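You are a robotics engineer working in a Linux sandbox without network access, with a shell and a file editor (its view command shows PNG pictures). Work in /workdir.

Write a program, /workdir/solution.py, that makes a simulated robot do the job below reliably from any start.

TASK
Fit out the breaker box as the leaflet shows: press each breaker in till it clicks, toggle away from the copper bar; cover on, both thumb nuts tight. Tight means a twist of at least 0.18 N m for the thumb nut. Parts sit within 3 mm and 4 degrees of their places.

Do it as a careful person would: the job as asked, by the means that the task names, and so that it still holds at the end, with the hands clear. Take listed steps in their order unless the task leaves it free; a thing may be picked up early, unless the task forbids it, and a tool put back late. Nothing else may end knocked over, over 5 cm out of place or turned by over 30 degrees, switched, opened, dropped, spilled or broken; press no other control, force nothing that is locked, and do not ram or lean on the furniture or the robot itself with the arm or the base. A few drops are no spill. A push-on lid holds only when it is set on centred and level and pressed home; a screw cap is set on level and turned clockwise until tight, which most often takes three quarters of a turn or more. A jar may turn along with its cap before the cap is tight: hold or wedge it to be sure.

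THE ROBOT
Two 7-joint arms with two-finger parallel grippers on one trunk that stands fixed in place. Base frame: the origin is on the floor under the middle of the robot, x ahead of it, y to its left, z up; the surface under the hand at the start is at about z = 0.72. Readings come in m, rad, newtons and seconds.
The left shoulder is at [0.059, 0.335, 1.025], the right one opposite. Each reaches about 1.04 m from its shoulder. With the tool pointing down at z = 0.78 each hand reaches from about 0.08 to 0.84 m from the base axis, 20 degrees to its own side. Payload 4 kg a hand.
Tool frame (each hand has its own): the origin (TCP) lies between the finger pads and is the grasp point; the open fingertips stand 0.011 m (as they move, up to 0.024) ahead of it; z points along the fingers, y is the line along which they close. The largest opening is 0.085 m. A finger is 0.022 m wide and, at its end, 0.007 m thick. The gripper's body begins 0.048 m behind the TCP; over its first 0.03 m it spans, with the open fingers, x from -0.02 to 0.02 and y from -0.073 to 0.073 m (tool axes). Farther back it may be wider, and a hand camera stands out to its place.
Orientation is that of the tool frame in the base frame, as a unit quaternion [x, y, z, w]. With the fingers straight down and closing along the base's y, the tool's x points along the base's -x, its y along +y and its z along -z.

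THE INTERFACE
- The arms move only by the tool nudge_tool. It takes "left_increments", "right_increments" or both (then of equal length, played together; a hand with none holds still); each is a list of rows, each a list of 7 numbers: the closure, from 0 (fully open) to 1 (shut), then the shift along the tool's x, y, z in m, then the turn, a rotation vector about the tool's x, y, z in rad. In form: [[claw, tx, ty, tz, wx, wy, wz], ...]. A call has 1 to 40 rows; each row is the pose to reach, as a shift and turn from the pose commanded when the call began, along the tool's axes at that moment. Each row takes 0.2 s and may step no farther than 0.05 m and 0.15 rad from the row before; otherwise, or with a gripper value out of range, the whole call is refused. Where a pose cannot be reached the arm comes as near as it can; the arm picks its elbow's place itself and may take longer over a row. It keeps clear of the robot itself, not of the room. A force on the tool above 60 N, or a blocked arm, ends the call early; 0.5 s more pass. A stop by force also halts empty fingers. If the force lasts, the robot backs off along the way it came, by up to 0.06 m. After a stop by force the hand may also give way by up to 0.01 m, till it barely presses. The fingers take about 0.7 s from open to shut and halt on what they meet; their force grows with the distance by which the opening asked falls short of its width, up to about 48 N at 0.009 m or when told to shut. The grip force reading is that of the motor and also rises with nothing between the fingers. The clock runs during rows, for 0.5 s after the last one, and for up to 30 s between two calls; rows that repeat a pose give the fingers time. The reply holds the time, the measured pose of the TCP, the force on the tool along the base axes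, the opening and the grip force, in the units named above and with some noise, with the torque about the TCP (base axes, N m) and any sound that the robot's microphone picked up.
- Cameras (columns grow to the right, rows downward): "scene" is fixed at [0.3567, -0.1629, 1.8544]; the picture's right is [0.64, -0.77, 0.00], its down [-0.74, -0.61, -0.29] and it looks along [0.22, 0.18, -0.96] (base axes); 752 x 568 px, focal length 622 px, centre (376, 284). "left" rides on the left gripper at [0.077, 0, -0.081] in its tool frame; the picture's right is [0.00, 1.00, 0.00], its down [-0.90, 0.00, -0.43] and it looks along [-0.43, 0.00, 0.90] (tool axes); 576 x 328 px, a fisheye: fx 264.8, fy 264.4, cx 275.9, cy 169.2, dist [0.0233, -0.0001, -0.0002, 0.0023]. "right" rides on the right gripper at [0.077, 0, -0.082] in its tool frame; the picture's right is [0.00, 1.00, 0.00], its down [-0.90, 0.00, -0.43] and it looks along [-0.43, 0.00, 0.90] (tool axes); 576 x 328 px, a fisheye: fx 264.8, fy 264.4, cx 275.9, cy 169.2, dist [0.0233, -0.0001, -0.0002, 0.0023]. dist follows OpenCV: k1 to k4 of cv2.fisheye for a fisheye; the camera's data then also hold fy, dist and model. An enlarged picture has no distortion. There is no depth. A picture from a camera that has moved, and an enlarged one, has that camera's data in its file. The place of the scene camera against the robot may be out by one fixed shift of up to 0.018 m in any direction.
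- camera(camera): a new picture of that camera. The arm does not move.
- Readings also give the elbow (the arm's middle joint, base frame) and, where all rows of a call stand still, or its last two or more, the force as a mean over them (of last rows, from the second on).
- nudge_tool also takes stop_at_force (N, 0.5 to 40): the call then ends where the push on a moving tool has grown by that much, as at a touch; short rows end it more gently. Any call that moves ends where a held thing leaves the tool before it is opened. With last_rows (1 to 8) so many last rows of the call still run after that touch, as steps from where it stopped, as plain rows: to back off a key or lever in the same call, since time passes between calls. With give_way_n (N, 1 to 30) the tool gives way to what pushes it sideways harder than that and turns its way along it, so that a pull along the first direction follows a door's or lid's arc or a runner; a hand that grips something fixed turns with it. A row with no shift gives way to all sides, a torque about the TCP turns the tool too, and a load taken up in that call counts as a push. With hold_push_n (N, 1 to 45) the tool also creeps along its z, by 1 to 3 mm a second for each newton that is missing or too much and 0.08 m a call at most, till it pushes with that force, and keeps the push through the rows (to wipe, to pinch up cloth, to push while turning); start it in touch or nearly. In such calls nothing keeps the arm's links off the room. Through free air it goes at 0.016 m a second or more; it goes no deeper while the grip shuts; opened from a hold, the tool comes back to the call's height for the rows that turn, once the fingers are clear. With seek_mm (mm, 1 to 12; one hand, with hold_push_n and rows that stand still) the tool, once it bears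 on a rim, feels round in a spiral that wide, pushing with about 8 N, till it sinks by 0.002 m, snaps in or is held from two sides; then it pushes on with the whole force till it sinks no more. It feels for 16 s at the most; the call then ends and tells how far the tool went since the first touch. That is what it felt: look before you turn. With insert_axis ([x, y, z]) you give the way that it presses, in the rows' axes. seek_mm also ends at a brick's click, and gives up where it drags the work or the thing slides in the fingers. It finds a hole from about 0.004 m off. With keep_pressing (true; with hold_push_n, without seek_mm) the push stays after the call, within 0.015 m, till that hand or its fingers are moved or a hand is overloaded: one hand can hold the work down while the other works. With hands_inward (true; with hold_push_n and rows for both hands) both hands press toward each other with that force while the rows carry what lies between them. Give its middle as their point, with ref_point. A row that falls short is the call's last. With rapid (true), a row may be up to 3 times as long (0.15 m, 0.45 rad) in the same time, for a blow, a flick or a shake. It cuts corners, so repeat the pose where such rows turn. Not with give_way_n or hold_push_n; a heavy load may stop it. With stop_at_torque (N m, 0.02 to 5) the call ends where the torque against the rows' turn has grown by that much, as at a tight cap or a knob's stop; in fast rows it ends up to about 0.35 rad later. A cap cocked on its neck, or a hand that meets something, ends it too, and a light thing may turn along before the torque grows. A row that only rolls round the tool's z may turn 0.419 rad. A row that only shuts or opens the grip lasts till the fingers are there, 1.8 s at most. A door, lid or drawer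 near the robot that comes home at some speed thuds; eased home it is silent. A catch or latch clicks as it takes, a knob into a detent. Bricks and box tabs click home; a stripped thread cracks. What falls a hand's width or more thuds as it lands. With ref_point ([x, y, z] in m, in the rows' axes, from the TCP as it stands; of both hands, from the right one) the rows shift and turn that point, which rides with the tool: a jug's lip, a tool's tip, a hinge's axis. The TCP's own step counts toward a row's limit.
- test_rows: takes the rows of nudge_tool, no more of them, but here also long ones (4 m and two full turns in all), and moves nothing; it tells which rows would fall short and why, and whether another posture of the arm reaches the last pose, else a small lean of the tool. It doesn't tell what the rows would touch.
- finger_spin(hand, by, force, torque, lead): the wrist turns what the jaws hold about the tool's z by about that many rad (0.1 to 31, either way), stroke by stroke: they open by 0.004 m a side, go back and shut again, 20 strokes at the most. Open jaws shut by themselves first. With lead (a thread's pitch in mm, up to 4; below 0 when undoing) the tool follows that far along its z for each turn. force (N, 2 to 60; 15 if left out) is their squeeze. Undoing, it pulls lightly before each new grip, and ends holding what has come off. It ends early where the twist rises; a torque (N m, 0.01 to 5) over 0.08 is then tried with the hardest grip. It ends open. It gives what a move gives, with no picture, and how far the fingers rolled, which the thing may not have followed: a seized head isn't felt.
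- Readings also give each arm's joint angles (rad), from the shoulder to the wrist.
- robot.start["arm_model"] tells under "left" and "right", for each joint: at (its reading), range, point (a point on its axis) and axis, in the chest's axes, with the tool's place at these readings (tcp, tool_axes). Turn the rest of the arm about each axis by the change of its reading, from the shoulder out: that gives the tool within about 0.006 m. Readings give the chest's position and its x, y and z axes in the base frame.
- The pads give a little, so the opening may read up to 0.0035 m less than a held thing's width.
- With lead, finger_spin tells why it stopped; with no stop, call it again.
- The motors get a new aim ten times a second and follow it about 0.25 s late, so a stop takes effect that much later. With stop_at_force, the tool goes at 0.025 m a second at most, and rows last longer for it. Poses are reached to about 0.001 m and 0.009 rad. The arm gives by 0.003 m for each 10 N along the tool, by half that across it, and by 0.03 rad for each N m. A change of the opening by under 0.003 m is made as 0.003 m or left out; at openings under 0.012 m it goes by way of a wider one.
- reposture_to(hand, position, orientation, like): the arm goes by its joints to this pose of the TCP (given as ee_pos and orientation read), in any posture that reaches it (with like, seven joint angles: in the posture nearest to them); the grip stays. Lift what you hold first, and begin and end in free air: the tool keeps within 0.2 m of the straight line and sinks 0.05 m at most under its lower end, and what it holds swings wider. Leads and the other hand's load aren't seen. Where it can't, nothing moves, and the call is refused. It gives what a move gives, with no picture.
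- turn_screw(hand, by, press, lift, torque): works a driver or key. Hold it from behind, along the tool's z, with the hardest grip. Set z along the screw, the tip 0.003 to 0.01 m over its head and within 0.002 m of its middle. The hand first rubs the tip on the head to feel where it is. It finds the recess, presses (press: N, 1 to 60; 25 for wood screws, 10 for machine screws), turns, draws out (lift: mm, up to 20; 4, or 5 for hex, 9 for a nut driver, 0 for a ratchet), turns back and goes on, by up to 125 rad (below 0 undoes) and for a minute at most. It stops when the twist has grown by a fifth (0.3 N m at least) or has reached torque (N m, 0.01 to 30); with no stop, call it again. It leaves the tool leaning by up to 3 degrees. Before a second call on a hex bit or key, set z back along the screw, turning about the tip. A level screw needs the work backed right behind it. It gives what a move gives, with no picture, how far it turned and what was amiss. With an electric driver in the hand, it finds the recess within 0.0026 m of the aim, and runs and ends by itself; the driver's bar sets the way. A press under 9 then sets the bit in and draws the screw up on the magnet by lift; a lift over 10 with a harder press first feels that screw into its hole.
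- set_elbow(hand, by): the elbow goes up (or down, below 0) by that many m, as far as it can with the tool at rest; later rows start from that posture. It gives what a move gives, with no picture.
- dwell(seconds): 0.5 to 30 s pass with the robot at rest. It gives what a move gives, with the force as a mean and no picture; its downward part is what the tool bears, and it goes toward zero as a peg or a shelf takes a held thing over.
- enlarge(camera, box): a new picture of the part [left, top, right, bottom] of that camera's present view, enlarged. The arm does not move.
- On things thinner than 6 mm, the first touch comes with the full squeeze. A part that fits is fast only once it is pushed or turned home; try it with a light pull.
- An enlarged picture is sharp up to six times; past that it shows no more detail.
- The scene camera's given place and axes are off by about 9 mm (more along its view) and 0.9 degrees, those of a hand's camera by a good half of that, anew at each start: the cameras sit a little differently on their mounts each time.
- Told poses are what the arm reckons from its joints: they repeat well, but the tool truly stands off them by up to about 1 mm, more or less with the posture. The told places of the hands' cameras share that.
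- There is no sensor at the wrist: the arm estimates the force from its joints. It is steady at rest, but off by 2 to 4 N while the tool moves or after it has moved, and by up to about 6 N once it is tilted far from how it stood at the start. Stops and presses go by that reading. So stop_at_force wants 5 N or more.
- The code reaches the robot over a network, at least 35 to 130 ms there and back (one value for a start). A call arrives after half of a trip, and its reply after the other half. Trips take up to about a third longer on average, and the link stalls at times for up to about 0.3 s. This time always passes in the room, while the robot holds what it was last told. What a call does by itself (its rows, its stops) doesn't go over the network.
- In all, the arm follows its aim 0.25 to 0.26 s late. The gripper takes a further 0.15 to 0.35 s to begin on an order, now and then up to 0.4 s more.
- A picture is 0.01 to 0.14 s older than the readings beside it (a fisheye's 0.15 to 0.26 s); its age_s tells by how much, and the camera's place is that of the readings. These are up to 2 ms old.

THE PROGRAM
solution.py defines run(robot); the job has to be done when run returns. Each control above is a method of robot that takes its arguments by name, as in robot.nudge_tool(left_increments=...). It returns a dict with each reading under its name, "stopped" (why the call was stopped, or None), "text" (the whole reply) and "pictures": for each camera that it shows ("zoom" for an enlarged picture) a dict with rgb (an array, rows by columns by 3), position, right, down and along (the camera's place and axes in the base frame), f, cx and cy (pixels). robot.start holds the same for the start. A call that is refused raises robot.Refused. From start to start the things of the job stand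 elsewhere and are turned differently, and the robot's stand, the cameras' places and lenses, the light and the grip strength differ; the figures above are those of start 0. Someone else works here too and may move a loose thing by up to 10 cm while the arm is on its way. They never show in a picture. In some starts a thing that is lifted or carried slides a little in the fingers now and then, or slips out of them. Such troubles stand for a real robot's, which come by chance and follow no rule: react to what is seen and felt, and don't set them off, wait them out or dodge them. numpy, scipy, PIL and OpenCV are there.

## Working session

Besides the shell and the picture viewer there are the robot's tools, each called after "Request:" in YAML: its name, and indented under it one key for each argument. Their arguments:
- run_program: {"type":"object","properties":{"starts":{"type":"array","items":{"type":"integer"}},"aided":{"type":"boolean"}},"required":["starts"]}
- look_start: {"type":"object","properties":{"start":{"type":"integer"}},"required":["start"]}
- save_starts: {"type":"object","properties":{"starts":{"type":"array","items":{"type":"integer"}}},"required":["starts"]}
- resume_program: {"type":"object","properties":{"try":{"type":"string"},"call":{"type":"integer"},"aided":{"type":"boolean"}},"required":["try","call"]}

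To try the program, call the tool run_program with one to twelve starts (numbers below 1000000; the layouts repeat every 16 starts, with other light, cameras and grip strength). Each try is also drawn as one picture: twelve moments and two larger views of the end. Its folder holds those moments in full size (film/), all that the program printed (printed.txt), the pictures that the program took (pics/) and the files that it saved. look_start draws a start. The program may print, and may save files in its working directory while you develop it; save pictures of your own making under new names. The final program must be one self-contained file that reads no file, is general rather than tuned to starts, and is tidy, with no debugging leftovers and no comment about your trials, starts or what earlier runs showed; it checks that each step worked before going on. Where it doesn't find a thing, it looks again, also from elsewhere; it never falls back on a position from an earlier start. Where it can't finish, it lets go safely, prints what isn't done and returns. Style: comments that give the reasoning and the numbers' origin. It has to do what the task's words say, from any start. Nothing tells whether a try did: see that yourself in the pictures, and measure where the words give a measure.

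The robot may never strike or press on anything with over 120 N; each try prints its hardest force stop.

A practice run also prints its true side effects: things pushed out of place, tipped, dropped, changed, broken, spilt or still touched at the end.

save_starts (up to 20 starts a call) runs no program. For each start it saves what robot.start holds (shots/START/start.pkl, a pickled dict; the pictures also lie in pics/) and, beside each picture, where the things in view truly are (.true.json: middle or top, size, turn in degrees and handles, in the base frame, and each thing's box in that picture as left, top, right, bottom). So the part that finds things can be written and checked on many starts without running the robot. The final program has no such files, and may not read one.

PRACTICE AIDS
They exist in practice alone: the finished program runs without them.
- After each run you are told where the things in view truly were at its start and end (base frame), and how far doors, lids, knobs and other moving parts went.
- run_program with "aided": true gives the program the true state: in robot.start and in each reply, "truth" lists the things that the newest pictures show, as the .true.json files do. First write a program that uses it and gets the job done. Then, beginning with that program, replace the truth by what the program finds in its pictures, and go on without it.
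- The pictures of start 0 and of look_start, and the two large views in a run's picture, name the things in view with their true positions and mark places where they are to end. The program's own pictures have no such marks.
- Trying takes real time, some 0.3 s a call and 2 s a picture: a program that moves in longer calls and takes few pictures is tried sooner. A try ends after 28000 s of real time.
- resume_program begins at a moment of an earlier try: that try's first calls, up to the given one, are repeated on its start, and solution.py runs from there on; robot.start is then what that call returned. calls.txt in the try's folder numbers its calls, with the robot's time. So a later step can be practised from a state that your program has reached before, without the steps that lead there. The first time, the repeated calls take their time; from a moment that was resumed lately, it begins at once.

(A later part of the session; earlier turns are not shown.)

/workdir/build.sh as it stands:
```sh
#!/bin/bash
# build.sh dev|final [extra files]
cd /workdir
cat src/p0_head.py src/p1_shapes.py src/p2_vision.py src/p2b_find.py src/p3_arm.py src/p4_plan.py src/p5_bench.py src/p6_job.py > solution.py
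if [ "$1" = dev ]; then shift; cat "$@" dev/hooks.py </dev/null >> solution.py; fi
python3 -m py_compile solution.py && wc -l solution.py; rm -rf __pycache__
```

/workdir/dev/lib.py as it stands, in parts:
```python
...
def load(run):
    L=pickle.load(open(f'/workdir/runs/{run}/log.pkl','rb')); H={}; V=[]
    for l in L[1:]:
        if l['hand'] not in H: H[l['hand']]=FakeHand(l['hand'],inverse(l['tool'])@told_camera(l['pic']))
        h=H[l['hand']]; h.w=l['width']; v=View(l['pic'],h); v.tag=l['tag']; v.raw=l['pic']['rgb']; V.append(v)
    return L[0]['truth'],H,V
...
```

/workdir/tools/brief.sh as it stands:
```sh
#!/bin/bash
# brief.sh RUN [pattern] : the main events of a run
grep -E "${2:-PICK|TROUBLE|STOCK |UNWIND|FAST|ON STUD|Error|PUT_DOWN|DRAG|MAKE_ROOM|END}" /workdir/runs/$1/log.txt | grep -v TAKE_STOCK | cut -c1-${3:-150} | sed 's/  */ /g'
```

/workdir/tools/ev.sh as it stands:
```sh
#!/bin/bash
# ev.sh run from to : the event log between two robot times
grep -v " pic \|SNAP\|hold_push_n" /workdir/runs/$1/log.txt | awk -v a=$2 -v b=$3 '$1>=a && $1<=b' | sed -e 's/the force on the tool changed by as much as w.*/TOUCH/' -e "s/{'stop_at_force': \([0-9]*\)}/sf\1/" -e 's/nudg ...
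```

```bash
cd /workdir; grep -E "TUNE|FIXT" runs/025_start47/log.txt | cut -c1-200; tools/ev.sh 025_start47 50 330 170 | grep -v "#" | head -50
```

```text
   13.8 TUNE right [ 1.4  2.  -7.3 -0.5  0.4 -0.1] [0.98, 0.91, 0.93] [594.7 -20.  731.1] -89.97 [ 97.9 101.3 100.9]
   30.4 TUNE left [-3.3 -1.5 -4.5  0.3 -0.4 -0.3] [0.96, 0.98, 0.94] [595.  -19.5 731.2] -89.97 [ 99.9 100.  100.1]
   57.3 FIXTURES [0.34, 0.31, 0.11, 0.21, 0.27, 0.07] 82 [array([ 40. , 179. ,   0.4]), array([ 41. , 214.3,   0.2])]
 57.3 FIXTURES [0.34, 0.31, 0.11, 0.21, 0.27, 0.07] 82 [array([ 40. , 179. , 0.4]), array([ 41. , 214.3, 0.2])]
 57.3 box True 0.99 0.99 5 [ 0.1 -0.1 0. -0.1]
 57.3 confirm double True 0.83 2 [0.83, 0.81] [-0.7 -0. 0. 0.1 1.1 0.2]
 57.3 confirm GF True 0.86 2 [0.86, 0.86] [-1.3 -0. 0.1 -0. 1.2 0.5]
 57.3 confirm GF True 0.83 2 [0.83, 0.83] [-0.3 -0. 0. -0. 0.2 0.5]
 57.3 confirm single True 0.93 2 [0.93, 0.92] [ 0.7 -0. -0. 0. -1.8 0.1]
 57.3 confirm single True 0.86 2 [0.86, 0.87] [ 0.1 0. 0.2 0.2 -1.7 0.3]
 57.3 confirm single True 0.85 2 [0.85, 0.85] [ 0. -0.1 -0.5 -0.1 -0.2 0.1]
 57.3 confirm single True 0.84 2 [0.84, 0.83] [-0.8 0.2 0.1 0.2 1. -0.4]
 57.3 confirm cover True 0.99 2 [0.99, 0.99] [ 0.1 0. -0. -0. 0.1 0. ]
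 57.3 confirm thumb nut True 0.98 85 [0.98, 0.98] [-0.6 -0.2 0.3 -0.6 2.1 -0.1]
 57.3 confirm thumb nut True 0.97 88 [0.97, 0.97] [ 0.3 0.2 0.4 0.7 -0.5 0.3]
 57.3 STOCK {'fallen': False} [('dou', [703, 394, 758], 90), ('gro', [768, 229, 744], 90), ('gro', [494, 214, 744], 90), ('sin', [624, 280, 745], 90), ('sin', [567, 395, 
 57.3 FIT_BREAKER 20.1
 57.3 PICK left double [702.6 393.7 757.5] tilt 90 width 74 final False fwd [-1. -0. -0.] tooltilt 0
 80.1 confirm double True 0.86 2 [0.86, 0.96] [-0. -0.6 0.9 -0. 0. 0. ]
 89.6 hold True 0.96 0.96 1 [-0.9 -0.1 1. -0.1 -0.4 0. ]
 89.6 SET_ASIDE 20.6
 89.6 PUT_DOWN 20.6
 97.9 TAKE_STOCK 20.7
 104.4 box False 0 0 0 [ 0. 0. 0. -0.]
 104.4 confirm GF True 0.92 2 [0.92, 0.91] [ 0.7 -0.4 -0.4 0.1 0. 0. ]
 104.4 confirm single True 0.84 2 [0.84, 0.88] [-0.6 0. 0.8 -0.1 -0. -0. ]
 104.4 confirm single True 0.85 2 [0.85, 0.86] [-0.6 -0.2 0.3 -0. -0. 0. ]
 104.4 confirm single True 0.78 62 [0.79, 0.78] [-0.5 -0. -0.6 -0. -0. 0. ]
 104.4 confirm double True 0.86 2 [0.86, 0.87] [-0.2 -0.1 0.1 0. 0.1 0.2]
 104.4 STOCK [('gro', [768, 228, 745], 90), ('gro', [494, 214, 744], 90), ('sin', [624, 279, 745], 90), ('sin', [567, 396, 744], 90), ('sin', [762, 397, 770], 0), ('sin',
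 104.4 PICK left double [703.5 394.9 757.1] tilt 90 width 74 final False fwd [-1. -0. -0.] tooltilt 0
 111.2 confirm double True 0.86 2 [0.86, 0.96] [ 0.5 -0.5 0.6 -0.3 -0. 0. ]
 120.4 hold True 0.96 0.96 1 [-0.5 -0.1 0.8 -0.1 -0.4 0.2]
 120.4 SET_ASIDE 24.0
 120.4 PUT_DOWN 24.1
 128.8 TAKE_STOCK 24.2
 135.3 box False 0 0 0 [ 0. 0. 0. -0.]
 135.3 confirm GF True 0.9 2 [0.9, 0.9] [-0.1 0.2 -0.1 0.2 -0. -0. ]
 135.3 confirm single True 0.87 2 [0.87, 0.88] [-0. -0. -0.1 0. -0. -0. ]
 135.3 confirm single True 0.84 2 [0.84, 0.85] [-0.3 0. 0. -0. 0. -0. ]
 135.3 confirm single True 0.8 68 [0.8, 0.81] [-0.1 -0.2 -0.6 -0. -0. -0.1]
 135.3 confirm double True 0.86 2 [0.86, 0.86] [-0.3 -0.1 0.1 0. 0.4 0.2]
 135.3 STOCK [('gro', [768, 228, 745], 90), ('gro', [494, 214, 744], 90), ('sin', [624, 280, 745], 90), ('sin', [567, 396, 744], 90), ('sin', [762, 397, 769], 0), ('sin',
 135.3 PICK left double [704.4 395.7 756.6] tilt 90 width 74 final False fwd [-1. -0. -0.] tooltilt 0
 142.4 confirm double True 0.91 2 [0.91, 0.96] [ 1.1 -0.8 0.8 -0.3 -0. 0. ]
 151.8 hold True 0.96 0.96 1 [-1.2 -0.1 1. 0. -0.2 -0.1]
 151.8 SET_ASIDE 27.8
 151.8 PUT_DOWN 27.8
 160.3 TAKE_STOCK 28.0
 166.8 box False 0 0 0 [ 0. 0. 0. -0.]
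 166.8 confirm GF True 0.9 2 [0.9, 0.91] [-0.2 0. 0.3 -0. 0. -0. ]
 166.8 confirm single True 0.82 2 [0.82, 0.86] [-0.3 -0. -0.1 -0. -0. -0. ]
 166.8 confirm single True 0.85 2 [0.85, 0.85] [ 0. 0.1 -0.1 -0. -0. -0. ]
```

```bash
cd /workdir && grep -E "TUNE|FIXT" runs/025_start38/log.txt | cut -c1-200; tools/ev.sh 025_start38 50 300 170 | grep -v "#" | head -40
```

```text
   13.9 TUNE right [-0.2 -3.1 -3.5  0.4 -0.2  0.1] [0.86, 0.85, 0.71] [594.8 -69.7 731.6] -89.96 [101.3  99.9  98.9]
   30.7 TUNE left [ 0.5 -3.9  5.8  0.7  0.1  0.2] [0.91, 0.97, 0.9] [594.9 -70.1 731.8] -90.13 [102.   99.8  98.2]
   58.8 FIXTURES [0.33, 0.29, 0.07, 0.24, 0.31, 0.06] 82 [array([ 37.7, 179.3,   0.6]), array([ 39.2, 213.7,   0.2])]
 58.8 FIXTURES [0.33, 0.29, 0.07, 0.24, 0.31, 0.06] 82 [array([ 37.7, 179.3, 0.6]), array([ 39.2, 213.7, 0.2])]
 58.8 box True 0.93 0.93 5 [-0.2 -0. -0. 0.2]
 58.8 confirm double True 0.89 1 [0.89] [ 0. 0. -0. 0. -0. -0.]
 58.8 confirm GF True 0.88 1 [0.88] [-0. 0. -0. 0. 0. -0.]
 58.8 confirm GF True 0.83 2 [0.83, 0.81] [-1.1 0. -0.1 0. 0.9 0.7]
 58.8 confirm single True 0.93 1 [0.93] [ 0. -0. -0. -0. -0. -0.]
 58.8 confirm single True 0.91 1 [0.91] [-0. -0. 0. 0. -0. -0.]
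 58.8 confirm single True 0.88 2 [0.88, 0.82] [ 0. -0. -0. -0. 0. -0.]
 58.8 confirm single True 0.83 2 [0.83, 0.84] [-0.5 -0. -0. 0. 0.6 -0. ]
 58.8 confirm cover True 0.97 2 [0.97, 0.98] [-0.1 -0. 0.1 0.1 -0.3 0. ]
 58.8 confirm thumb nut True 0.89 72 [0.89, 0.89] [-0.2 -0.1 -0.4 -0.5 1.1 0.4]
 58.8 confirm thumb nut True 0.91 48 [0.9, 0.93] [-0.8 -0.1 -0. -0.5 4.6 0. ]
 58.8 STOCK {'fallen': False} [('dou', [462, 335, 754], 88), ('gro', [587, 389, 741], 100), ('gro', [722, 38, 746], 90), ('sin', [706, 391, 741], 100), ('sin', [461, 171,
 58.8 FIT_BREAKER 20.6
 58.8 PICK left double [461.7 334.7 753.5] tilt 88 width 74 final False fwd [-0.7 -0. -0.7] tooltilt 45
 86.0 confirm double True 0.9 1 [0.9] [-0.1 0.1 0.7 -0.1 0.1 0.2]
 95.9 hold True 0.96 0.96 1 [-0.7 0.1 1.2 0.1 -0.3 0.1]
 95.9 SET_ASIDE 21.1
 95.9 PUT_DOWN 21.1
 104.2 TAKE_STOCK 21.3
 111.6 box True 0.58 0.76 5 [ 2.2 -3.4 -0. 0.1]
 111.6 confirm GF True 0.76 28 [0.75, 0.76] [-0.1 0.3 -0. -0.2 -2.5 -0.2]
 111.6 confirm GF True 0.74 18 [0.74, 0.74] [-1.4 -0.8 0.6 -0.3 0. 0. ]
 111.6 confirm single True 0.9 1 [0.9] [-0.3 -0.5 -1.1 0.2 0.3 0.5]
 111.6 confirm single True 0.92 2 [0.92, 0.92] [-1.3 -0.5 0.6 -0.1 0. 0. ]
 111.6 confirm thumb nut True 0.76 88 [0.76, 0.81] [ -2.4 6.5 20.8 -62.9 -102.5 -46. ]
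 111.6 confirm double True 0.86 1 [0.86] [ 0. 0. 0. 0. 0. -0.]
 111.6 STOCK [('gro', [587, 389, 739], 102), ('gro', [721, 38, 744], 90), ('sin', [706, 391, 741], 100), ('sin', [461, 170, 739], 96), ('sin', [792, 169, 746], 91), ('sin
 111.6 PICK left double [462.3 333.9 752.4] tilt 89 width 74 final False fwd [-0.7 -0. -0.7] tooltilt 45
 117.6 confirm double True 0.89 1 [0.89] [ 0.7 0.3 1.3 -0. 0.8 -0. ]
 127.2 hold True 0.97 0.97 1 [-0.6 0.2 0.9 0.4 -0.6 -0.2]
 127.2 SET_ASIDE 24.6
 127.2 PUT_DOWN 24.7
 135.6 TAKE_STOCK 24.8
 143.0 box True 0.59 0.74 5 [-0.3 -0.1 -0. -0. ]
 143.0 confirm GF True 0.8 23 [0.8, 0.8] [ 0.2 0. 0.2 0.1 0.1 -0. ]
 143.0 confirm single True 0.9 1 [0.9] [ 0.1 0.1 0.2 0. 0. -0. ]
 143.0 confirm single True 0.95 2 [0.95, 0.95] [-0.1 0. -0. 0.2 0. -0. ]
 143.0 confirm thumb nut True 0.82 101 [0.82, 0.89] [ 9.4 2.5 45.1 -147. -2.2 -48.3]
 143.0 confirm double True 0.86 1 [0.86] [ 0. 0. 0. 0. 0. -0.]
```

```bash
cd /workdir && grep -h FIXT runs/0[12]*/log.txt | cut -c1-150; python3 - <<'E'
import json
for s in range(16):
    d={t['name']:t for t in json.load(open(f'/workdir/shots/{s}/pics/000_scene.true.json'))['things']}
    b=d['breaker box']['centre']; o=d['breaker box kit board']['centre']; c=d['breaker cover']['centre']
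    print(s,round(o[0]-b[0],3),round(o[1]-b[1],3),round(c[0]-b[0],3),round(c[1]-b[1],3),end=' | ')
E
grep -n " pic " runs/025_start47/log.txt | head -16 | cut -c1-60
```

```text
   69.5 FIXTURES [0.53, 0.92] 2 [array([40.4, 45.1,  0.3]), array([ 40. , 214.7,   0.5])]
   58.7 FIXTURES [0.47, 0.89] 2 [array([40.7, 44.6, -0.3]), array([ 40.7, 213.9,   0.2])]
   62.7 FIXTURES [0.44, 0.64] 2 [array([38.9, 45.5,  0.2]), array([ 38.8, 214. ,  -0.4])]
   71.2 FIXTURES [0.36, 0.3, 0.08, 0.25, 0.28, 0.05] 82 [array([40.2, 46.1,  0.2]), array([ 40.8, 214.3,   0.3])]
   59.0 FIXTURES [0.5, 0.88] 2 [array([40.8, 44.9, -0.3]), array([ 40.2, 213.8,   0.4])]
   62.9 FIXTURES [0.42, 0.83] 2 [array([39.3, 45.5,  0.2]), array([ 39.2, 212.2,   0.4])]
   59.0 FIXTURES [0.5, 0.64] 2 [array([40.9, 43.8, -0.1]), array([ 40.3, 211.6,  -0.8])]
   56.1 FIXTURES [0.6, 0.96] 2 [array([40.3, 44.4,  0.1]), array([ 39.8, 214.2,   0.3])]
   59.7 FIXTURES [0.52, 0.9] 2 [array([40.5, 44.8, -0.1]), array([ 41.2, 214.6,   0.1])]
   57.2 FIXTURES [0.61, 0.94] 2 [array([40. , 44.7,  0.2]), array([ 39.4, 214.5,   0.3])]
   58.8 FIXTURES [0.33, 0.29, 0.07, 0.24, 0.31, 0.06] 82 [array([ 37.7, 179.3,   0.6]), array([ 39.2, 213.7,   0.2])]
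   57.3 FIXTURES [0.48, 0.96] 2 [array([41.2, 44.8, -0.3]), array([ 40.8, 211.2,  -0.1])]
   61.4 FIXTURES [0.59, 0.9] 2 [array([41. , 44.5, -0.1]), array([ 41.2, 214.9,   0.2])]
   56.4 FIXTURES [0.51, 0.94] 2 [array([40.2, 44.3, -0.1]), array([ 40.1, 213.7,  -0. ])]
   56.8 FIXTURES [0.55, 0.93] 2 [array([40.4, 43.4, -0.2]), array([ 40.6, 213.8,  -0.2])]
   57.3 FIXTURES [0.34, 0.31, 0.11, 0.21, 0.27, 0.07] 82 [array([ 40. , 179. ,   0.4]), array([ 41. , 214.3,   0.2])]
0 0.045 -0.04 0.0 -0.34 | 1 0.045 -0.04 0.0 -0.34 | 2 0.045 -0.04 0.0 -0.34 | 3 0.045 -0.04 0.0 -0.34 | 4 0.045 -0.04 0.0 -0.34 | 5 0.045 -0.04 0.0 -0.34 | 6 0.045 -0.04 0.0 -0.34 | 7 0.045 -0.04 0.0 -0.34 | 8 0.045 -0.04 0.0 -0.34 | 9 0.045 -0.04 0.0 -0.34 | 10 0.045 -0.04 0.0 -0.34 | 11 0.045 -0.04 0.0 -0.34 | 12 0.045 -0.04 0.0 -0.34 | 13 0.045 -0.04 0.0 -0.34 | 14 0.045 -0.04 0.0 -0.34 | 15 0.045 -0.04 0.0 -0.34 | 1:    0.0 #1 pic 0 l find_box prepare
2:    0.0 #2 pic 1 r find_box prepare
3:    7.2 #5 pic 2 r tune_camera g
4:   10.6 #7 pic 3 r tune_camera g
5:   13.8 #9 pic 4 r tune_camera g
7:   23.9 #12 pic 5 l tune_camera g
8:   27.2 #14 pic 6 l tune_camera g
9:   30.4 #16 pic 7 l tune_camera g
12:   35.6 #18 pic 8 l look_at sweep
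13:   37.9 #20 pic 9 l look_at sweep
14:   40.1 #22 pic 10 l look_at sweep
15:   42.4 #24 pic 11 l look_at sweep
16:   50.6 #27 pic 12 r look_at sweep
17:   52.9 #29 pic 13 r look_at sweep
18:   55.1 #31 pic 14 r look_at sweep
19:   57.3 #33 pic 15 r look_at sweep
```

```bash
cd /workdir && grep -n "force\|60 N" runs/025_start46/log.txt | grep -v "stop_at_force" | head; tools/brief.sh 025_start46 "PICK|TROUBLE|UNWIND|FAST|ON STUD|PUT_DOWN|DRAG|MAKE" 140 | head -60
```

```text
500:  946.0 #472 nudge_ r {'hold_push_n': 6} p [520.9 136.9 826. ] F [-4.5 -2.9  0.8] w 26.0  row 11 (right hand): the force on the tool passed its limit at 92 N (the readings are from after the stop)
 56.8 PICK left double breaker [820.9 271.1 754.2] tilt 92 width 50.2 final False fwd [-0.9 0.4 0. ] tooltilt 14
 104.7 PICK left double breaker [384.3 0.8 743.9] tilt 90 width 74 final False fwd [-0.7 -0. -0.7] tooltilt 45
 131.3 PICK left double breaker [ 384.2 -119.2 756.3] tilt 0 width 40 final True fwd [ 0. 0. -1.] tooltilt 0
 171.9 PICK right ground-fault breaker [489.3 263.6 743.5] tilt 90 width 40 final False fwd [-0.8 -0. -0.6] tooltilt 35
 196.3 UNWIND right [455.5 244.6 794. ] [0.932, 0.958, -0.337, 1.463, 1.323, 0.614, 1.461]
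 213.2 PICK right ground-fault breaker [384.4 60.8 756.3] tilt 0 width 40 final True fwd [ 0. 0. -1.] tooltilt 0
 247.9 PICK left single breaker [560.5 257.9 768.7] tilt 0 width 40 final True fwd [ 0. 0. -1.] tooltilt 0
 293.2 PICK right single breaker [384.3 0.8 756.3] tilt 0 width 40 final True fwd [ 0. 0. -1.] tooltilt 0
 335.8 PICK left single breaker [581.3 451.1 738.4] tilt 94 width 74 final False fwd [-0.9 0. 0.3] tooltilt 18
 366.1 PICK right single breaker [384.3 0.8 731.2] tilt 90 width 74 final False fwd [-0.8 -0. -0.6] tooltilt 35
 399.1 PICK left single breaker [ 384.1 -179.2 756.3] tilt 0 width 40 final True fwd [ 0. 0. -1.] tooltilt 0
 453.9 DRAG left ground-fault breaker [722.8 -34.8 744. ] [20. 0.1 0. ] [45.9 15.1 0. ] tooltilt 25 52.0
 470.8 PICK right ground-fault breaker [765.8 -15.4 743.8] tilt 90 width 74 final False fwd [-0.9 0. 0.3] tooltilt 20
 508.0 PICK right ground-fault breaker [384.5 120.8 731.2] tilt 90 width 74 final False fwd [-0.8 -0. -0.6] tooltilt 35
 531.9 PICK left ground-fault breaker [ 384.2 -119.2 756.3] tilt 0 width 40 final True fwd [ 0. 0. -1.] tooltilt 0
 576.6 PICK left single breaker [675.8 283.9 743.6] tilt 90 width 74 final False fwd [-1. -0. -0.] tooltilt 0
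 602.3 PICK right single breaker [384.3 0.8 731.2] tilt 90 width 74 final False fwd [-0.8 -0. -0.6] tooltilt 35
 636.2 PICK left single breaker [ 384.2 -119.2 756.3] tilt 0 width 40 final True fwd [ 0. 0. -1.] tooltilt 0
 678.5 PICK left single breaker [706.3 395.8 744.1] tilt 90 width 74 final False fwd [-1. -0. -0.] tooltilt 0
 705.4 PICK right single breaker [384.3 0.8 731.2] tilt 90 width 74 final False fwd [-0.8 -0. -0.6] tooltilt 35
 740.2 PICK right single breaker [ 384.2 -119.2 756.3] tilt 0 width 40 final True fwd [ 0. 0. -1.] tooltilt 0
 757.5 TROUBLE in mind_load ('the single breaker slipped in the right hand',) [ 497.5 -113.7 863.4]
 764.0 PICK right single breaker [ 384. -166.1 731.5] tilt 90 width 40 final False fwd [ 0.7 -0. -0.7] tooltilt 45
 792.7 TROUBLE in mind_load ('the single breaker slipped in the right hand',) [376. 7.4 793.3]
 802.8 PICK right single breaker [361.8 -7.5 757.1] tilt 0 width 40 final True fwd [ 0. 0. -1.] tooltilt 0
 837.8 PICK left single breaker [ 384.2 -119.2 756.3] tilt 0 width 40 final True fwd [ 0. 0. -1.] tooltilt 0
 884.4 PICK right cover [ 596.2 -361.2 751.1] tilt 0 width 12 final True fwd [ 0. 0. -1.] tooltilt 0
 914.3 PICK right thumb nut [ 740.5 -151.8 738.9] tilt 0 width 26 final True fwd [ 0. 0. -1.] tooltilt 0
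 950.7 FAST True
 970.1 TROUBLE in find_on_stud ('the thumb nut is not on its stud',) [595.3 109.2 798.1]
 1000.2 TROUBLE in find_on_stud ('the thumb nut is not on its stud',) [562.9 20.9 798.8]
 1013.5 TROUBLE in find_on_stud ('the thumb nut is not on its stud',) [563.1 21.2 797.3]
 1048.0 PICK left thumb nut [523.3 139.4 813.9] tilt 0 width 26 final True fwd [ 0. 0. -1.] tooltilt 0
 1099.7 TROUBLE in lift ('the thumb nut is caught on something',) [521.8 139.2 813. ]
 1121.9 PICK left thumb nut [521.3 139.1 813.7] tilt 0 width 26 final True fwd [ 0. 0. -1.] tooltilt 0
 1158.6 TROUBLE in lift ('the thumb nut is caught on something',) [519.2 138.9 814.7]
 1184.4 PICK left thumb nut [519.6 138.6 813.5] tilt 2 width 26 final True fwd [ 0. 0. -1.] tooltilt 2
 1213.3 TROUBLE in lift ('the thumb nut is caught on something',) [516. 138.7 814.7]
 1223.2 PICK right thumb nut [515.7 138.2 813.7] tilt 0 width 26 final True fwd [ 0. 0. -1.] tooltilt 0
 1252.9 TROUBLE in lift ('the thumb nut is caught on something',) [508.5 135.3 815.5]
 1268.5 PICK left thumb nut [509. 134.9 813.2] tilt 0 width 26 final True fwd [ 0. 0. -1.] tooltilt 0
 1291.7 TROUBLE in lift ('the thumb nut is caught on something',) [507. 135.7 815.7]
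 1302.7 PICK left thumb nut [506.8 135.1 813.8] tilt 0 width 26 final True fwd [ 0. 0. -1.] tooltilt 0
 1324.9 TROUBLE in lift ('the thumb nut is caught on something',) [503.8 134.5 814.3]
 1346.0 PICK right thumb nut [504.1 134.3 814.2] tilt 0 width 26 final True fwd [ 0. 0. -1.] tooltilt 0
 1375.5 TROUBLE in lift ('the thumb nut is caught on something',) [499.8 132.4 816.1]
 1392.4 PICK right thumb nut [500.2 132.3 814.7] tilt 0 width 26 final True fwd [ 0. 0. -1.] tooltilt 0
 1418.3 TROUBLE in lift ('the thumb nut is caught on something',) [493.4 129.5 816.6]
 1435.6 PICK left thumb nut [493.1 130.2 814.4] tilt 0 width 26 final True fwd [ 0. 0. -1.] tooltilt 0
 1461.2 TROUBLE in lift ('the thumb nut is caught on something',) [491.5 129.6 815. ]
 1479.0 PICK right thumb nut [491.5 129. 813.8] tilt 0 width 26 final True fwd [ 0. 0. -1.] tooltilt 0
 1510.9 TROUBLE in lift ('the thumb nut is caught on something',) [488.4 128.3 814.9]
 1529.5 PICK left thumb nut [488.3 128.3 814.7] tilt 0 width 26 final True fwd [ 0. 0. -1.] tooltilt 0
 1560.8 TROUBLE in lift ('the thumb nut is caught on something',) [485.2 128. 815.2]
```

```bash
cd /workdir && awk '$1>=914 && $1<=972' runs/025_start46/log.txt | cut -c1-220 | sed 's/  */ /g'; sed -n 468,474p runs/025_start46/calls.txt
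```

```text
 914.3 #455 pic 100 r <lambda> put_cover_on
 914.3 box True 0.86 0.86 5 [-0.3 -0.1 0. -0.2]
 914.3 confirm cover True 0.97 2 [0.97, 0.99] [-1.2 -0. -0.1 -0.3 0.4 0.1]
 914.3 SNAP 455 the left thumb nut
 914.3 START_NUT 89.9
 914.3 PICK right thumb nut [ 740.5 -151.8 738.9] tilt 0 width 26 final True fwd [ 0. 0. -1.] tooltilt 0
 924.1 #458 pic 101 r come_over pick
 924.1 confirm thumb nut True 0.92 68 [0.96, 0.96] [-1.6 -0.9 0.7 -0. -0. -1. ]
 928.1 #460 nudge_ r {'stop_at_force': 8} p [ 738.6 -153.2 787.9] F [ 3.1 -0.9 1.6] w 40.0 
 929.9 #461 nudge_ r {'stop_at_force': 8} p [ 739.5 -153.1 762.9] F [ 2.5 -0.8 1. ] w 40.0 
 933.8 #463 nudge_ r {'stop_at_force': 20} p [ 739.5 -152.5 798.7] F [ 1.3 -1. 1. ] w 26.5 
 933.8 #464 pic 102 r check_hold g
 933.8 hold True 1.0 1.0 1 [-0.6 -0. -0.2 -0. -0. 0. ]
 937.6 #466 pic 103 r aim g
 937.6 hold True 1.0 1.0 1 [-0.5 -0. -0.2 -0. -0.5 -0. ]
 937.6 box True 0.87 0.87 5 [0.5 1. 0. 0.1]
 937.6 SNAP 466 fetched
 938.8 #467 nudge_ r {'stop_at_force': 20} p [595.7 109.3 857.5] F [ 1. -2.6 1. ] w 26.5 
 938.8 lower -> -0.1 in box [-130.5 -0. 94.9 0.1 0.2 0.1]
 938.8 #468 pic 104 r aim g
 938.8 hold True 1.0 1.0 1 [-0.5 -0. -0.2 -0. -0.6 -0. ]
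 938.8 box True 0.88 0.88 5 [-0.1 -0. 0. -0. ]
 940.3 #469 nudge_ r {'stop_at_force': 10} p [595.9 109.3 844.6] F [ 0.6 -0.4 -0.3] w 26.5 
 940.3 lower -> -0.0 in box [-130. -0.1 82. -0.3 -0.2 0.1]
 941.5 #470 nudge_ r {'stop_at_force': 6} p [595.7 109.3 837.9] F [-0.1 -1.4 -1.3] w 26.0 row 2 (right hand): TOUCH
 941.5 lower -> 4.3 in box [-130.1 -0.3 75.3 -0.3 -0.1 0.1]
 943.3 #471 nudge_ r {'hold_push_n': 6} p [595.7 109.3 837.9] F [-1.8 -2.6 5.4] w 26.0 
 946.0 #472 nudge_ r {'hold_push_n': 6} p [520.9 136.9 826. ] F [-4.5 -2.9 0.8] w 26.0 row 11 (right hand): the force on the tool passed its limit at 92 N (the readings are from after the stop)
 948.1 #473 nudge_ r {'hold_push_n': 1} p [521. 136.9 826. ] F [-4.9 -3.3 1.1] w 26.0 
 950.7 FAST True
 967.6 #482 pic 105 l look_at look_round
 970.1 #484 pic 106 l look_at look_round
 970.1 box False 0.13 0.57 225 [ 0. -0. 0. 0.]
 970.1 TROUBLE in find_on_stud ('the thumb nut is not on its stud',) [595.3 109.2 798.1]
 970.1 FREE_HANDS 108.6
 970.1 TAKE_STOCK 108.6
468 938.9 s enlarge
469 940.3 s nudge_tool
470 941.5 s nudge_tool
471 943.3 s nudge_tool
472 946.0 s nudge_tool
473 948.1 s nudge_tool
474 949.5 s nudge_tool
```

```bash
cd /workdir && cat > /tmp/x1.py <<'E'

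def _test(robot):
    np.set_printoptions(precision=3, suppress=True, linewidth=200)
    print({k: v for k, v in robot.start.items() if k.startswith('right') or k.startswith('left_j')})
    rows = [[1, 0, 0, 0, 0, 0, 0.1333]]
    for k in range(15):
        r = robot.nudge_tool(right_increments=rows, hold_push_n=6)
        print(k, np.array(r['right_ee_pos']), r['right_joint angles'], r['right_elbow'], r['right_wrist_force'], r['right_torque'], r['stopped'], r.get("right joints allow a turn about the tool's z of"))
        if r['stopped']: print(r['text']); break
E
./build.sh dev /tmp/x1.py; python3 - <<'E'
import pickle
S=pickle.load(open('/workdir/runs/025_start46/snaps.pkl','rb'))
print(S[466]['readings']['right_joint angles'],S[466]['readings']['right_elbow']); print(S['start']['arm_model']['right']['range'])
E
```

```text
2082 solution.py
[0.517, 1.223, -0.878, 0.532, 0.813, 1.562, -2.484] [0.4061, -0.142, 1.1721]
[[-3.05433, 3.05433], [-2.19911, 2.19911], [-3.05433, 3.05433], [0.03491, 2.53073], [-3.05433, 3.05433], [-2.04204, 2.04204], [-3.05433, 3.05433]]
```

Request:
resume_program:
  try: "025_start46"
  call: 471

```text
start 46: the program crashed; ended at 955 s after 15 calls; force stops 0; side effects: panel nut b is still touched; picture: runs/026_start46/film.png
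truly, at the start (base frame, m): breaker cover middle [0.595, -0.36, 0.753], turned -90.0 degrees; double breaker middle [0.821, 0.27, 0.753], turned 0.0 degrees; ground-fault breaker middle [0.489, 0.263, 0.744], turned 47.0 degrees; single breaker middle [0.675, 0.283, 0.744], turned 130.0 degrees; single breaker middle [0.582, 0.45, 0.739], turned 90.0 degrees; ground-fault breaker middle [0.722, -0.036, 0.744], turned -168.0 degrees; single breaker middle [0.56, 0.257, 0.769], turned 30.0 degrees; single breaker middle [0.706, 0.395, 0.744], turned 144.0 degrees; thumb nut middle [0.833, -0.363, 0.728], turned -21.0 degrees; thumb nut middle [0.739, -0.153, 0.74], turned -122.0 degrees; breaker box middle [0.595, -0.02, 0.771], turned -90.0 degrees; breaker box kit board middle [0.64, -0.06, 0.73], turned -90.0 degrees; breaker box leaflet middle [0.903, -0.06, 0.853], turned -90.0 degrees
truly, at the end (base frame, m): breaker cover middle [0.596, -0.019, 0.811], turned -90.0 degrees; double breaker middle [0.595, 0.056, 0.782], turned -89.0 degrees; ground-fault breaker middle [0.595, 0.018, 0.782], turned -89.0 degrees; single breaker middle [0.595, -0.083, 0.782], turned -90.0 degrees; single breaker middle [0.595, -0.033, 0.782], turned -90.0 degrees; ground-fault breaker middle [0.595, -0.058, 0.782], turned -90.0 degrees; single breaker middle [0.595, -0.007, 0.782], turned -89.0 degrees; single breaker middle [0.595, -0.109, 0.782], turned -90.0 degrees; thumb nut middle [0.833, -0.363, 0.728], turned -21.0 degrees; thumb nut middle [0.594, 0.109, 0.815], turned 86.0 degrees; breaker box middle [0.595, -0.02, 0.771], turned -90.0 degrees; breaker box kit board middle [0.64, -0.06, 0.73], turned -90.0 degrees; breaker box leaflet middle [0.903, -0.06,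 0.853], turned -90.0 degrees
, 0.25, 0.11] None [0.175, -5.934]
3 [0.596 0.109 0.838] [0.525, 1.239, -0.775, 0.546, 0.724, 1.508, -2.995] [0.4061, -0.137, 1.166] [-0.3, -4.6, 4.9] [0.38, 0.31, 0.12] None [0.0, -6.109]
4 [0.596 0.109 0.838] [0.569, 1.204, -0.546, 0.548, 0.517, 1.471, -3.079] [0.393, -0.1241, 1.1789] [-0.3, -4.2, 5.7] [0.29, 0.24, 0.15] None [0.0, -6.283]
5 [0.596 0.109 0.838] [0.665, 1.162, -0.094, 0.559, 0.094, 1.435, -3.081] [0.367, -0.096, 1.1931] [-1.6, -4.4, 6.6] [0.09, 0.01, 0.11] None [0.0, -6.283]
6 [0.596 0.109 0.838] [0.775, 1.162, 0.354, 0.569, -0.316, 1.452, -3.079] [0.3411, -0.063, 1.1899] [-1.5, -4.2, 5.0] [0.01, -0.17, 0.13] None [0.0, -6.283]
7 [0.593 0.108 0.836] [0.887, 1.218, 0.86, 0.583, -0.78, 1.539, -3.082] [0.3173, -0.0271, 1.1649] [-5.7, -6.2, 3.0] [0.0, 0.18, 0.17] None [0.0, -6.283]
8 [0.593 0.108 0.836] [0.93, 1.274, 1.155, 0.588, -1.056, 1.618, -3.082] [0.3092, -0.0108, 1.142] [-5.0, -6.2, 2.9] [0.05, 0.4, 0.14] None [0.0, -6.283]
9 [0.593 0.108 0.836] [0.946, 1.311, 1.312, 0.586, -1.203, 1.667, -3.065] [0.3069, -0.005, 1.127] [-5.8, -8.3, 3.5] [0.1, 0.43, 0.12] None [0.0, -6.109]
10 [0.593 0.108 0.836] [0.953, 1.328, 1.388, 0.588, -1.276, 1.691, -3.058] [0.3061, -0.002, 1.12] [-6.0, -8.5, 3.5] [0.08, 0.43, 0.12] None [0.0, -6.109]
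11 [0.593 0.108 0.836] [0.953, 1.328, 1.388, 0.588, -1.276, 1.691, -3.058] [0.3061, -0.002, 1.12] [-5.9, -8.5, 3.5] [0.1, 0.44, 0.13] None [0.0, -6.109]
12 [0.593 0.108 0.836] [0.953, 1.328, 1.388, 0.588, -1.276, 1.691, -3.058] [0.3061, -0.002, 1.12] [-5.8, -8.4, 3.4] [0.09, 0.45, 0.11] None [0.0, -6.109]
13 [0.593 0.108 0.836] [0.953, 1.328, 1.388, 0.588, -1.276, 1.691, -3.058] [0.3061, -0.002, 1.12] [-5.9, -8.3, 3.3] [0.08, 0.43, 0.12] None [0.0, -6.109]
14 [0.593 0.108 0.836] [0.953, 1.328, 1.388, 0.588, -1.276, 1.691, -3.058] [0.3061, -0.002, 1.12] [-5.8, -8.3, 3.4] [0.1, 0.44, 0.11] None [0.0, -6.109]
Traceback (most recent call last):
  File "solution.py", line 2082, in run
    _say('END cpu', time.process_time()); pickle.dump(_LOG, open('log.pkl', 'wb')); pickle.dump({**_S.get('snaps', {}), 'start': _S['start']}, open('snaps.pkl', 'wb'))
                                                                                                                                 ~~^^^^^^^^^
KeyError: 'start'
```

```bash
cd /workdir && tools/brief.sh 025_start43 "PICK|TROUBLE|UNWIND|FAST|ON STUD|PUT_DOWN|DRAG|MAKE" 125 | sed 's/ground-fault breaker/GF/; s/ breaker//; s/width //; s/final //' | awk '{print}' | cut -c1-110 | head -75
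```

```text
 137.8 PICK left double [768.2 340.9 756.4] tilt 90 74 False fwd [-0.9 0. 0.3] tooltilt 20
 175.2 PICK left double [385.7 10.4 744.2] tilt 90 40 False fwd [-0.8 -0. -0.6] tooltilt 35
 200.9 TROUBLE in mind_load ('the double slipped in the left hand',) [374.8 -57.4 800.3]
 212.5 PICK left double [330.2 -25.1 756.6] tilt 0 40 True fwd [ 0. 0. -1.] tooltilt 0
 255.1 PICK left GF [600.1 216.1 743.7] tilt 90 74 False fwd [-0.9 -0. -0.3] tooltilt 20
 279.2 PICK left GF [386.1 130.4 731.5] tilt 90 40 False fwd [-0.8 -0. -0.6] tooltilt 35
 305.3 PICK right GF [385.7 10.4 756.6] tilt 0 40 True fwd [ 0. 0. -1.] tooltilt 0
 342.4 PICK left GF [ 385.3 -109.6 756.6] tilt 0 40 True fwd [ 0. 0. -1.] tooltilt 0
 391.9 PICK left single [731.3 229.5 743.2] tilt 90 40 False fwd [-0.8 -0. -0.6] tooltilt 35
 421.2 PICK right single [385.9 70.4 756.6] tilt 0 40 True fwd [ 0. 0. -1.] tooltilt 0
 464.1 PICK left single [603. 397.4 738.3] tilt 96 74 False fwd [-0.8 -0. -0.6] tooltilt 41
 503.2 TROUBLE in mind_load ('the single slipped in the left hand',) [389.5 75.5 788.3]
 509.4 PUT_DOWN 59.9
 562.7 PICK right single [397.4 23.8 755.6] tilt 0 40 True fwd [ 0. 0. -1.] tooltilt 0
 612.9 PICK left GF [652.2 121.4 744.3] tilt 90 74 False fwd [-0.9 0. 0.3] tooltilt 20
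 649.0 TROUBLE in mind_load ('the GF slipped in the left hand',) [385.2 11.1 755.9]
 703.0 PICK left GF [653. 121.1 744.2] tilt 90 74 False fwd [-0.9 0. 0.3] tooltilt 20
 730.7 TROUBLE in mind_load ('the GF slipped in the left hand',) [652.3 121.8 779.2]
 742.8 PICK left GF [650.7 122.1 743.3] tilt 90 74 False fwd [-0.9 0. 0.3] tooltilt 20
 774.7 PICK left GF [385.7 10.4 731.5] tilt 90 40 False fwd [-0.8 -0. -0.6] tooltilt 35
 808.0 PICK right GF [ 385.3 -109.6 756.6] tilt 0 40 True fwd [ 0. 0. -1.] tooltilt 0
 849.5 PICK right single [ 732.3 -123.9 743.9] tilt 90 74 False fwd [-1. -0. -0.] tooltilt 0
 876.5 PICK left single [386.1 130.4 731.5] tilt 90 40 False fwd [-0.8 -0. -0.6] tooltilt 35
 906.4 TROUBLE in mind_load ('the single slipped in the left hand',) [384.1 32.7 792.8]
 917.4 PICK left single [831.1 188.6 741.3] tilt 93 74 False fwd [-0.8 0. 0.6] tooltilt 33
 948.3 PICK left single [385.5 -49.6 731.5] tilt 90 40 False fwd [-0.8 -0. -0.6] tooltilt 35
 973.2 PICK right single [ 385.1 -169.6 756.6] tilt 0 40 True fwd [ 0. 0. -1.] tooltilt 0
 1015.8 PICK right single [302.1 96.5 755.6] tilt 90 25.4 False fwd [0. 0.7 0.7] tooltilt 45
 1036.3 PUT_DOWN 108.4
 1062.6 PICK right single [363.7 21.1 756.6] tilt 90 25.4 False fwd [0. 0.7 0.7] tooltilt 45
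 1085.3 PUT_DOWN 112.5
 1111.3 PICK right single [364.2 22.4 756.6] tilt 90 25.4 False fwd [0. 0.7 0.7] tooltilt 45
 1134.5 PUT_DOWN 117.0
 1160.3 PICK right single [364. 21.5 756.4] tilt 90 25.4 False fwd [0. 0.7 0.7] tooltilt 45
 1182.5 PUT_DOWN 120.9
 1203.1 PICK right single [364.1 21.4 756.4] tilt 90 25.4 False fwd [0. 0.7 0.7] tooltilt 45
 1221.1 PUT_DOWN 125.1
 1247.0 PICK right single [363.4 22.2 756.5] tilt 90 25.4 False fwd [0. 0.7 0.7] tooltilt 45
 1269.8 PUT_DOWN 129.1
 1290.1 PICK right single [365. 20.7 756.6] tilt 90 25.4 False fwd [0. 0.7 0.7] tooltilt 45
 1307.9 PUT_DOWN 132.8
 1328.2 PICK right single [365.1 21.6 756.6] tilt 90 25.4 False fwd [0. 0.7 0.7] tooltilt 45
 1346.2 PUT_DOWN 136.5
 1372.1 PICK right single [364.4 21.3 756.7] tilt 90 25.4 False fwd [0. 0.7 0.7] tooltilt 45
 1394.2 PUT_DOWN 140.2
 1414.7 PICK right single [364.4 20.6 756.5] tilt 90 25.4 False fwd [0. 0.7 0.7] tooltilt 45
 1432.4 PUT_DOWN 144.2
 1453.1 PICK right single [364.1 21.7 756.5] tilt 90 25.4 False fwd [0. 0.7 0.7] tooltilt 45
 1471.5 PUT_DOWN 148.5
 1497.4 PICK right single [363.7 20.6 756.5] tilt 90 25.4 False fwd [0. 0.7 0.7] tooltilt 45
 1520.7 PUT_DOWN 152.7
 1547.0 TROUBLE in fetch ('the single would not be held the right way',) False
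 1547.0 PICK right single [363.7 20.8 756.4] tilt 90 25.4 False fwd [0. 0.7 0.7] tooltilt 45
 1570.7 PUT_DOWN 157.2
 1591.7 PICK right single [364.3 20.6 756.5] tilt 90 25.4 False fwd [0. 0.7 0.7] tooltilt 45
 1610.3 PUT_DOWN 161.9
 1630.8 PICK right single [364. 21.3 756.4] tilt 90 25.4 False fwd [0. 0.7 0.7] tooltilt 45
 1648.9 PUT_DOWN 166.4
 1669.6 PICK right single [364.3 21.6 756.3] tilt 90 25.4 False fwd [0. 0.7 0.7] tooltilt 45
 1688.0 PUT_DOWN 170.5
 1713.9 PICK right single [363.7 20.9 756.5] tilt 90 25.4 False fwd [0. 0.7 0.7] tooltilt 45
 1737.2 PUT_DOWN 174.3
 1763.3 PICK right single [363.3 20.9 756.6] tilt 90 25.4 False fwd [0. 0.7 0.7] tooltilt 45
 1786.2 PUT_DOWN 178.4
 1812.1 PICK right single [363.5 21.5 756.6] tilt 90 25.4 False fwd [0. 0.7 0.7] tooltilt 45
 1835.5 PUT_DOWN 182.4
 1861.8 PICK right single [363.3 20.4 756.5] tilt 90 25.4 False fwd [0. 0.7 0.7] tooltilt 45
 1884.8 PUT_DOWN 186.5
 1910.7 PICK right single [364.6 20.6 757. ] tilt 90 25.4 False fwd [0. 0.7 0.7] tooltilt 45
 1933.9 PUT_DOWN 190.6
 1959.7 PICK right single [363.2 21.6 756.3] tilt 90 25.4 False fwd [0. 0.7 0.7] tooltilt 45
 1983.0 PUT_DOWN 194.9
 2009.0 PICK right single [363.4 21.5 757. ] tilt 90 25.4 False fwd [0. 0.7 0.7] tooltilt 45
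 2032.1 PUT_DOWN 199.2
 2058.0 PICK right single [364.3 21.7 756.6] tilt 90 25.4 False fwd [0. 0.7 0.7] tooltilt 45
```

```bash
cd /workdir && tools/brief.sh 025_start43 "PICK|TROUBLE|UNWIND|FAST|ON STUD|DRAG|MAKE| box " 125 | sed 's/ground-fault breaker/GF/; s/ breaker//; s/width //; s/final //' | awk '$1>3250' | cut -c1-110 | grep -v "box True 0.[789]" | head -75
```

```text
 3274.8 lower -> 2.6 in box [ -79.1 -210.9 -10.9 -0.9 -0. 180. ]
 3278.4 PICK right single [385.7 10.4 756.6] tilt 0 40 True fwd [ 0. 0. -1.] tooltilt 0
 3302.7 lower -> 0.1 in box [91.7 0.6 28.9 0.1 -0.1 -0.5]
 3304.1 lower -> 0.2 in box [88.2 0.4 23. 0.1 0.1 0.1]
 3305.4 lower -> 3.4 in box [88.1 0.2 15.2 0.1 0.3 0.2]
 3317.2 PICK right cover [ 596.8 -413.4 751.9] tilt 0 12 True fwd [ 0. 0. -1.] tooltilt 0
 3339.9 lower -> 0.4 in box [ 0.9 -0.5 82. -0. -0.2 0.3]
 3341.4 lower -> 2.2 in box [ 0.7 0.4 66.3 -0.2 0.1 0.2]
 3345.2 PICK right thumb nut [ 747.4 -210.5 739.4] tilt 0 26 True fwd [ 0. 0. -1.] tooltilt 0
 3370.6 lower -> -0.0 in box [-129.1 -0.3 95. -0.3 -0.2 14.1]
 3370.6 box False 0 0 0 [0. 0. 0. 0.]
 3370.6 TROUBLE in aim ('the box is not where it was',) [595.8 -70.4 777.7]
 3380.0 lower -> 1.8 in box [-200.3 -210. -11.7 0.2 0. -90.1]
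 3391.3 PICK right thumb nut [387.5 130. 727.5] tilt 0 26 True fwd [ 0. 0. -1.] tooltilt 0
 3421.9 lower -> -0.4 in box [-129.2 0.2 94.6 -0.2 -0.1 69.2]
 3421.9 TROUBLE in start_nut ('the thumb nut has slid in the fingers',) False
 3430.4 lower -> 1.7 in box [-199.9 -210.5 -11.8 0. 0.4 45. ]
 3433.9 PICK right thumb nut [386.1 130.4 727.9] tilt 0 26 True fwd [ 0. 0. -1.] tooltilt 0
 3456.6 lower -> 0.1 in box [-130.3 -0.3 95.1 -0.4 -0. 15. ]
 3456.6 box False 0 0 0 [-0. 0. 0. 0.]
 3456.6 TROUBLE in aim ('the box is not where it was',) [595.8 -70.9 777.7]
 3466.1 lower -> 1.6 in box [-200.1 -211. -11.9 0.1 -0. -90.1]
 3477.0 PICK right thumb nut [386.8 129.7 727.6] tilt 0 26 True fwd [ 0. 0. -1.] tooltilt 0
 3509.8 lower -> 0.3 in box [-130. 0.2 95.3 0. -0.2 -0.2]
 3509.8 box False 0 0 0 [ 0. 0. 0. -0.]
 3509.8 TROUBLE in aim ('the box is not where it was',) [596.5 -70.1 777.7]
 3519.1 TROUBLE in mind_load ('the thumb nut slipped in the right hand',) [385.1 130. 754.3]
 3536.3 box False 0 0 0 [ 0. 0. 0. -0.]
 3536.3 PICK right thumb nut [343. 132.4 722.4] tilt 0 26 True fwd [ 0. 0. -1.] tooltilt 0
 3553.2 PICK right thumb nut [ 767.2 -434.8 739.8] tilt 0 26 True fwd [ 0. 0. -1.] tooltilt 0
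 3592.8 lower -> 0.0 in box [-129.6 -0.1 95. -0.1 0. 75.1]
 3592.8 TROUBLE in start_nut ('the thumb nut has slid in the fingers',) False
 3607.1 lower -> 1.7 in box [-140.1 -209.5 -11.8 -0.1 -0.2 179.8]
 3610.9 PICK right thumb nut [385.9 70.4 727.9] tilt 0 26 True fwd [ 0. 0. -1.] tooltilt 0
 3637.2 box False 0 0 0 [ 0. -0. 0. 0.]
 3637.2 TROUBLE in aim ('the box is not where it was',) [596.1 -70.1 777.7]
 3645.3 lower -> 1.6 in box [-199.8 -209.8 -11.9 0.1 0.2 44.9]
 3657.5 PICK right thumb nut [386.1 129.7 727.6] tilt 0 26 True fwd [ 0. 0. -1.] tooltilt 0
 3683.0 box False 0 0 0 [0. 0. 0. 0.]
 3683.0 TROUBLE in aim ('the box is not where it was',) [595.7 -70.1 777.7]
 3691.9 lower -> 1.6 in box [-200.5 -209.5 -12. -0.2 -0.1 90.1]
 3702.7 PICK left thumb nut [386.1 130.4 727.9] tilt 0 26 True fwd [ 0. 0. -1.] tooltilt 0
 3731.4 box False 0 0 0 [ 0. 0. 0. -0.]
 3731.4 TROUBLE in aim ('the box is not where it was',) [596. -70. 777.7]
 3739.6 lower -> 2.0 in box [ -79.5 -210.2 -11.5 0.1 -0. 0.4]
 3751.4 PICK right thumb nut [385.8 9.9 727.7] tilt 0 26 True fwd [ 0. 0. -1.] tooltilt 0
 3784.9 lower -> 2.6 in box [-130.5 -0.5 97.6 -0.2 0. 57.9]
 3786.0 lower -> 15.1 in box [-130.5 0.9 97.1 0.3 0.4 58.3]
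 3786.8 lower -> 26.2 in box [-128.9 1.4 97.2 0.3 0.4 58.3]
 3797.1 FAST True
 3808.9 ON STUD [0.98, 0.98, 0.98] [ 1. 0.2 6.9 -0. 0. -0. ]
 4031.8 ON STUD [0.9, 0.9, 0.9] [ 0.7 -0. 1.2 0. -0. 0. ]
 4031.8 PICK left thumb nut [343.4 130.9 727.6] tilt 180 26 False fwd [-0.6 0. 0.8] tooltilt 35
 4054.8 TROUBLE in mind_load ('the thumb nut slipped in the left hand',) [343.4 133.2 762.8]
 4068.3 box False 0 0 0 [0. 0. 0. 0.]
 4068.3 PICK right thumb nut [342.4 137.2 721.3] tilt 0 26 True fwd [ 0. 0. -1.] tooltilt 0
 4087.2 PICK left thumb nut [342.5 136.6 728.2] tilt 180 26 False fwd [-0.6 0. 0.8] tooltilt 35
 4119.0 TROUBLE in mind_load ('the thumb nut slipped in the left hand',) [380.1 79.3 764.7]
 4131.8 PICK left thumb nut [444.3 126.3 732.6] tilt 90 26 False fwd [-0.6 -0. -0.8] tooltilt 55
 4162.0 lower -> 2.4 in box [-139.6 -211.2 -11.1 -0.1 -0.2 135.3]
 4165.4 PICK right thumb nut [385.9 70.4 727.9] tilt 0 26 True fwd [ 0. 0. -1.] tooltilt 0
 4196.9 lower -> 0.2 in box [129.9 0.4 95.2 -0.3 0.1 0.2]
 4198.5 lower -> 0.4 in box [130. -0.8 82.4 -0.3 0.1 -0.3]
 4199.9 lower -> 3.8 in box [129.1 -0.7 74.8 -0.4 -0. -0.3]
 4210.3 FAST True
 4221.7 ON STUD [0.98, 0.98, 0.98] [-0.7 -0.2 6.3 -0. -0. -0. ]
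 4437.5 ON STUD [0.96, 0.96, 0.96] [-0.9 -0. 1. 0. -0. -0. ]
```

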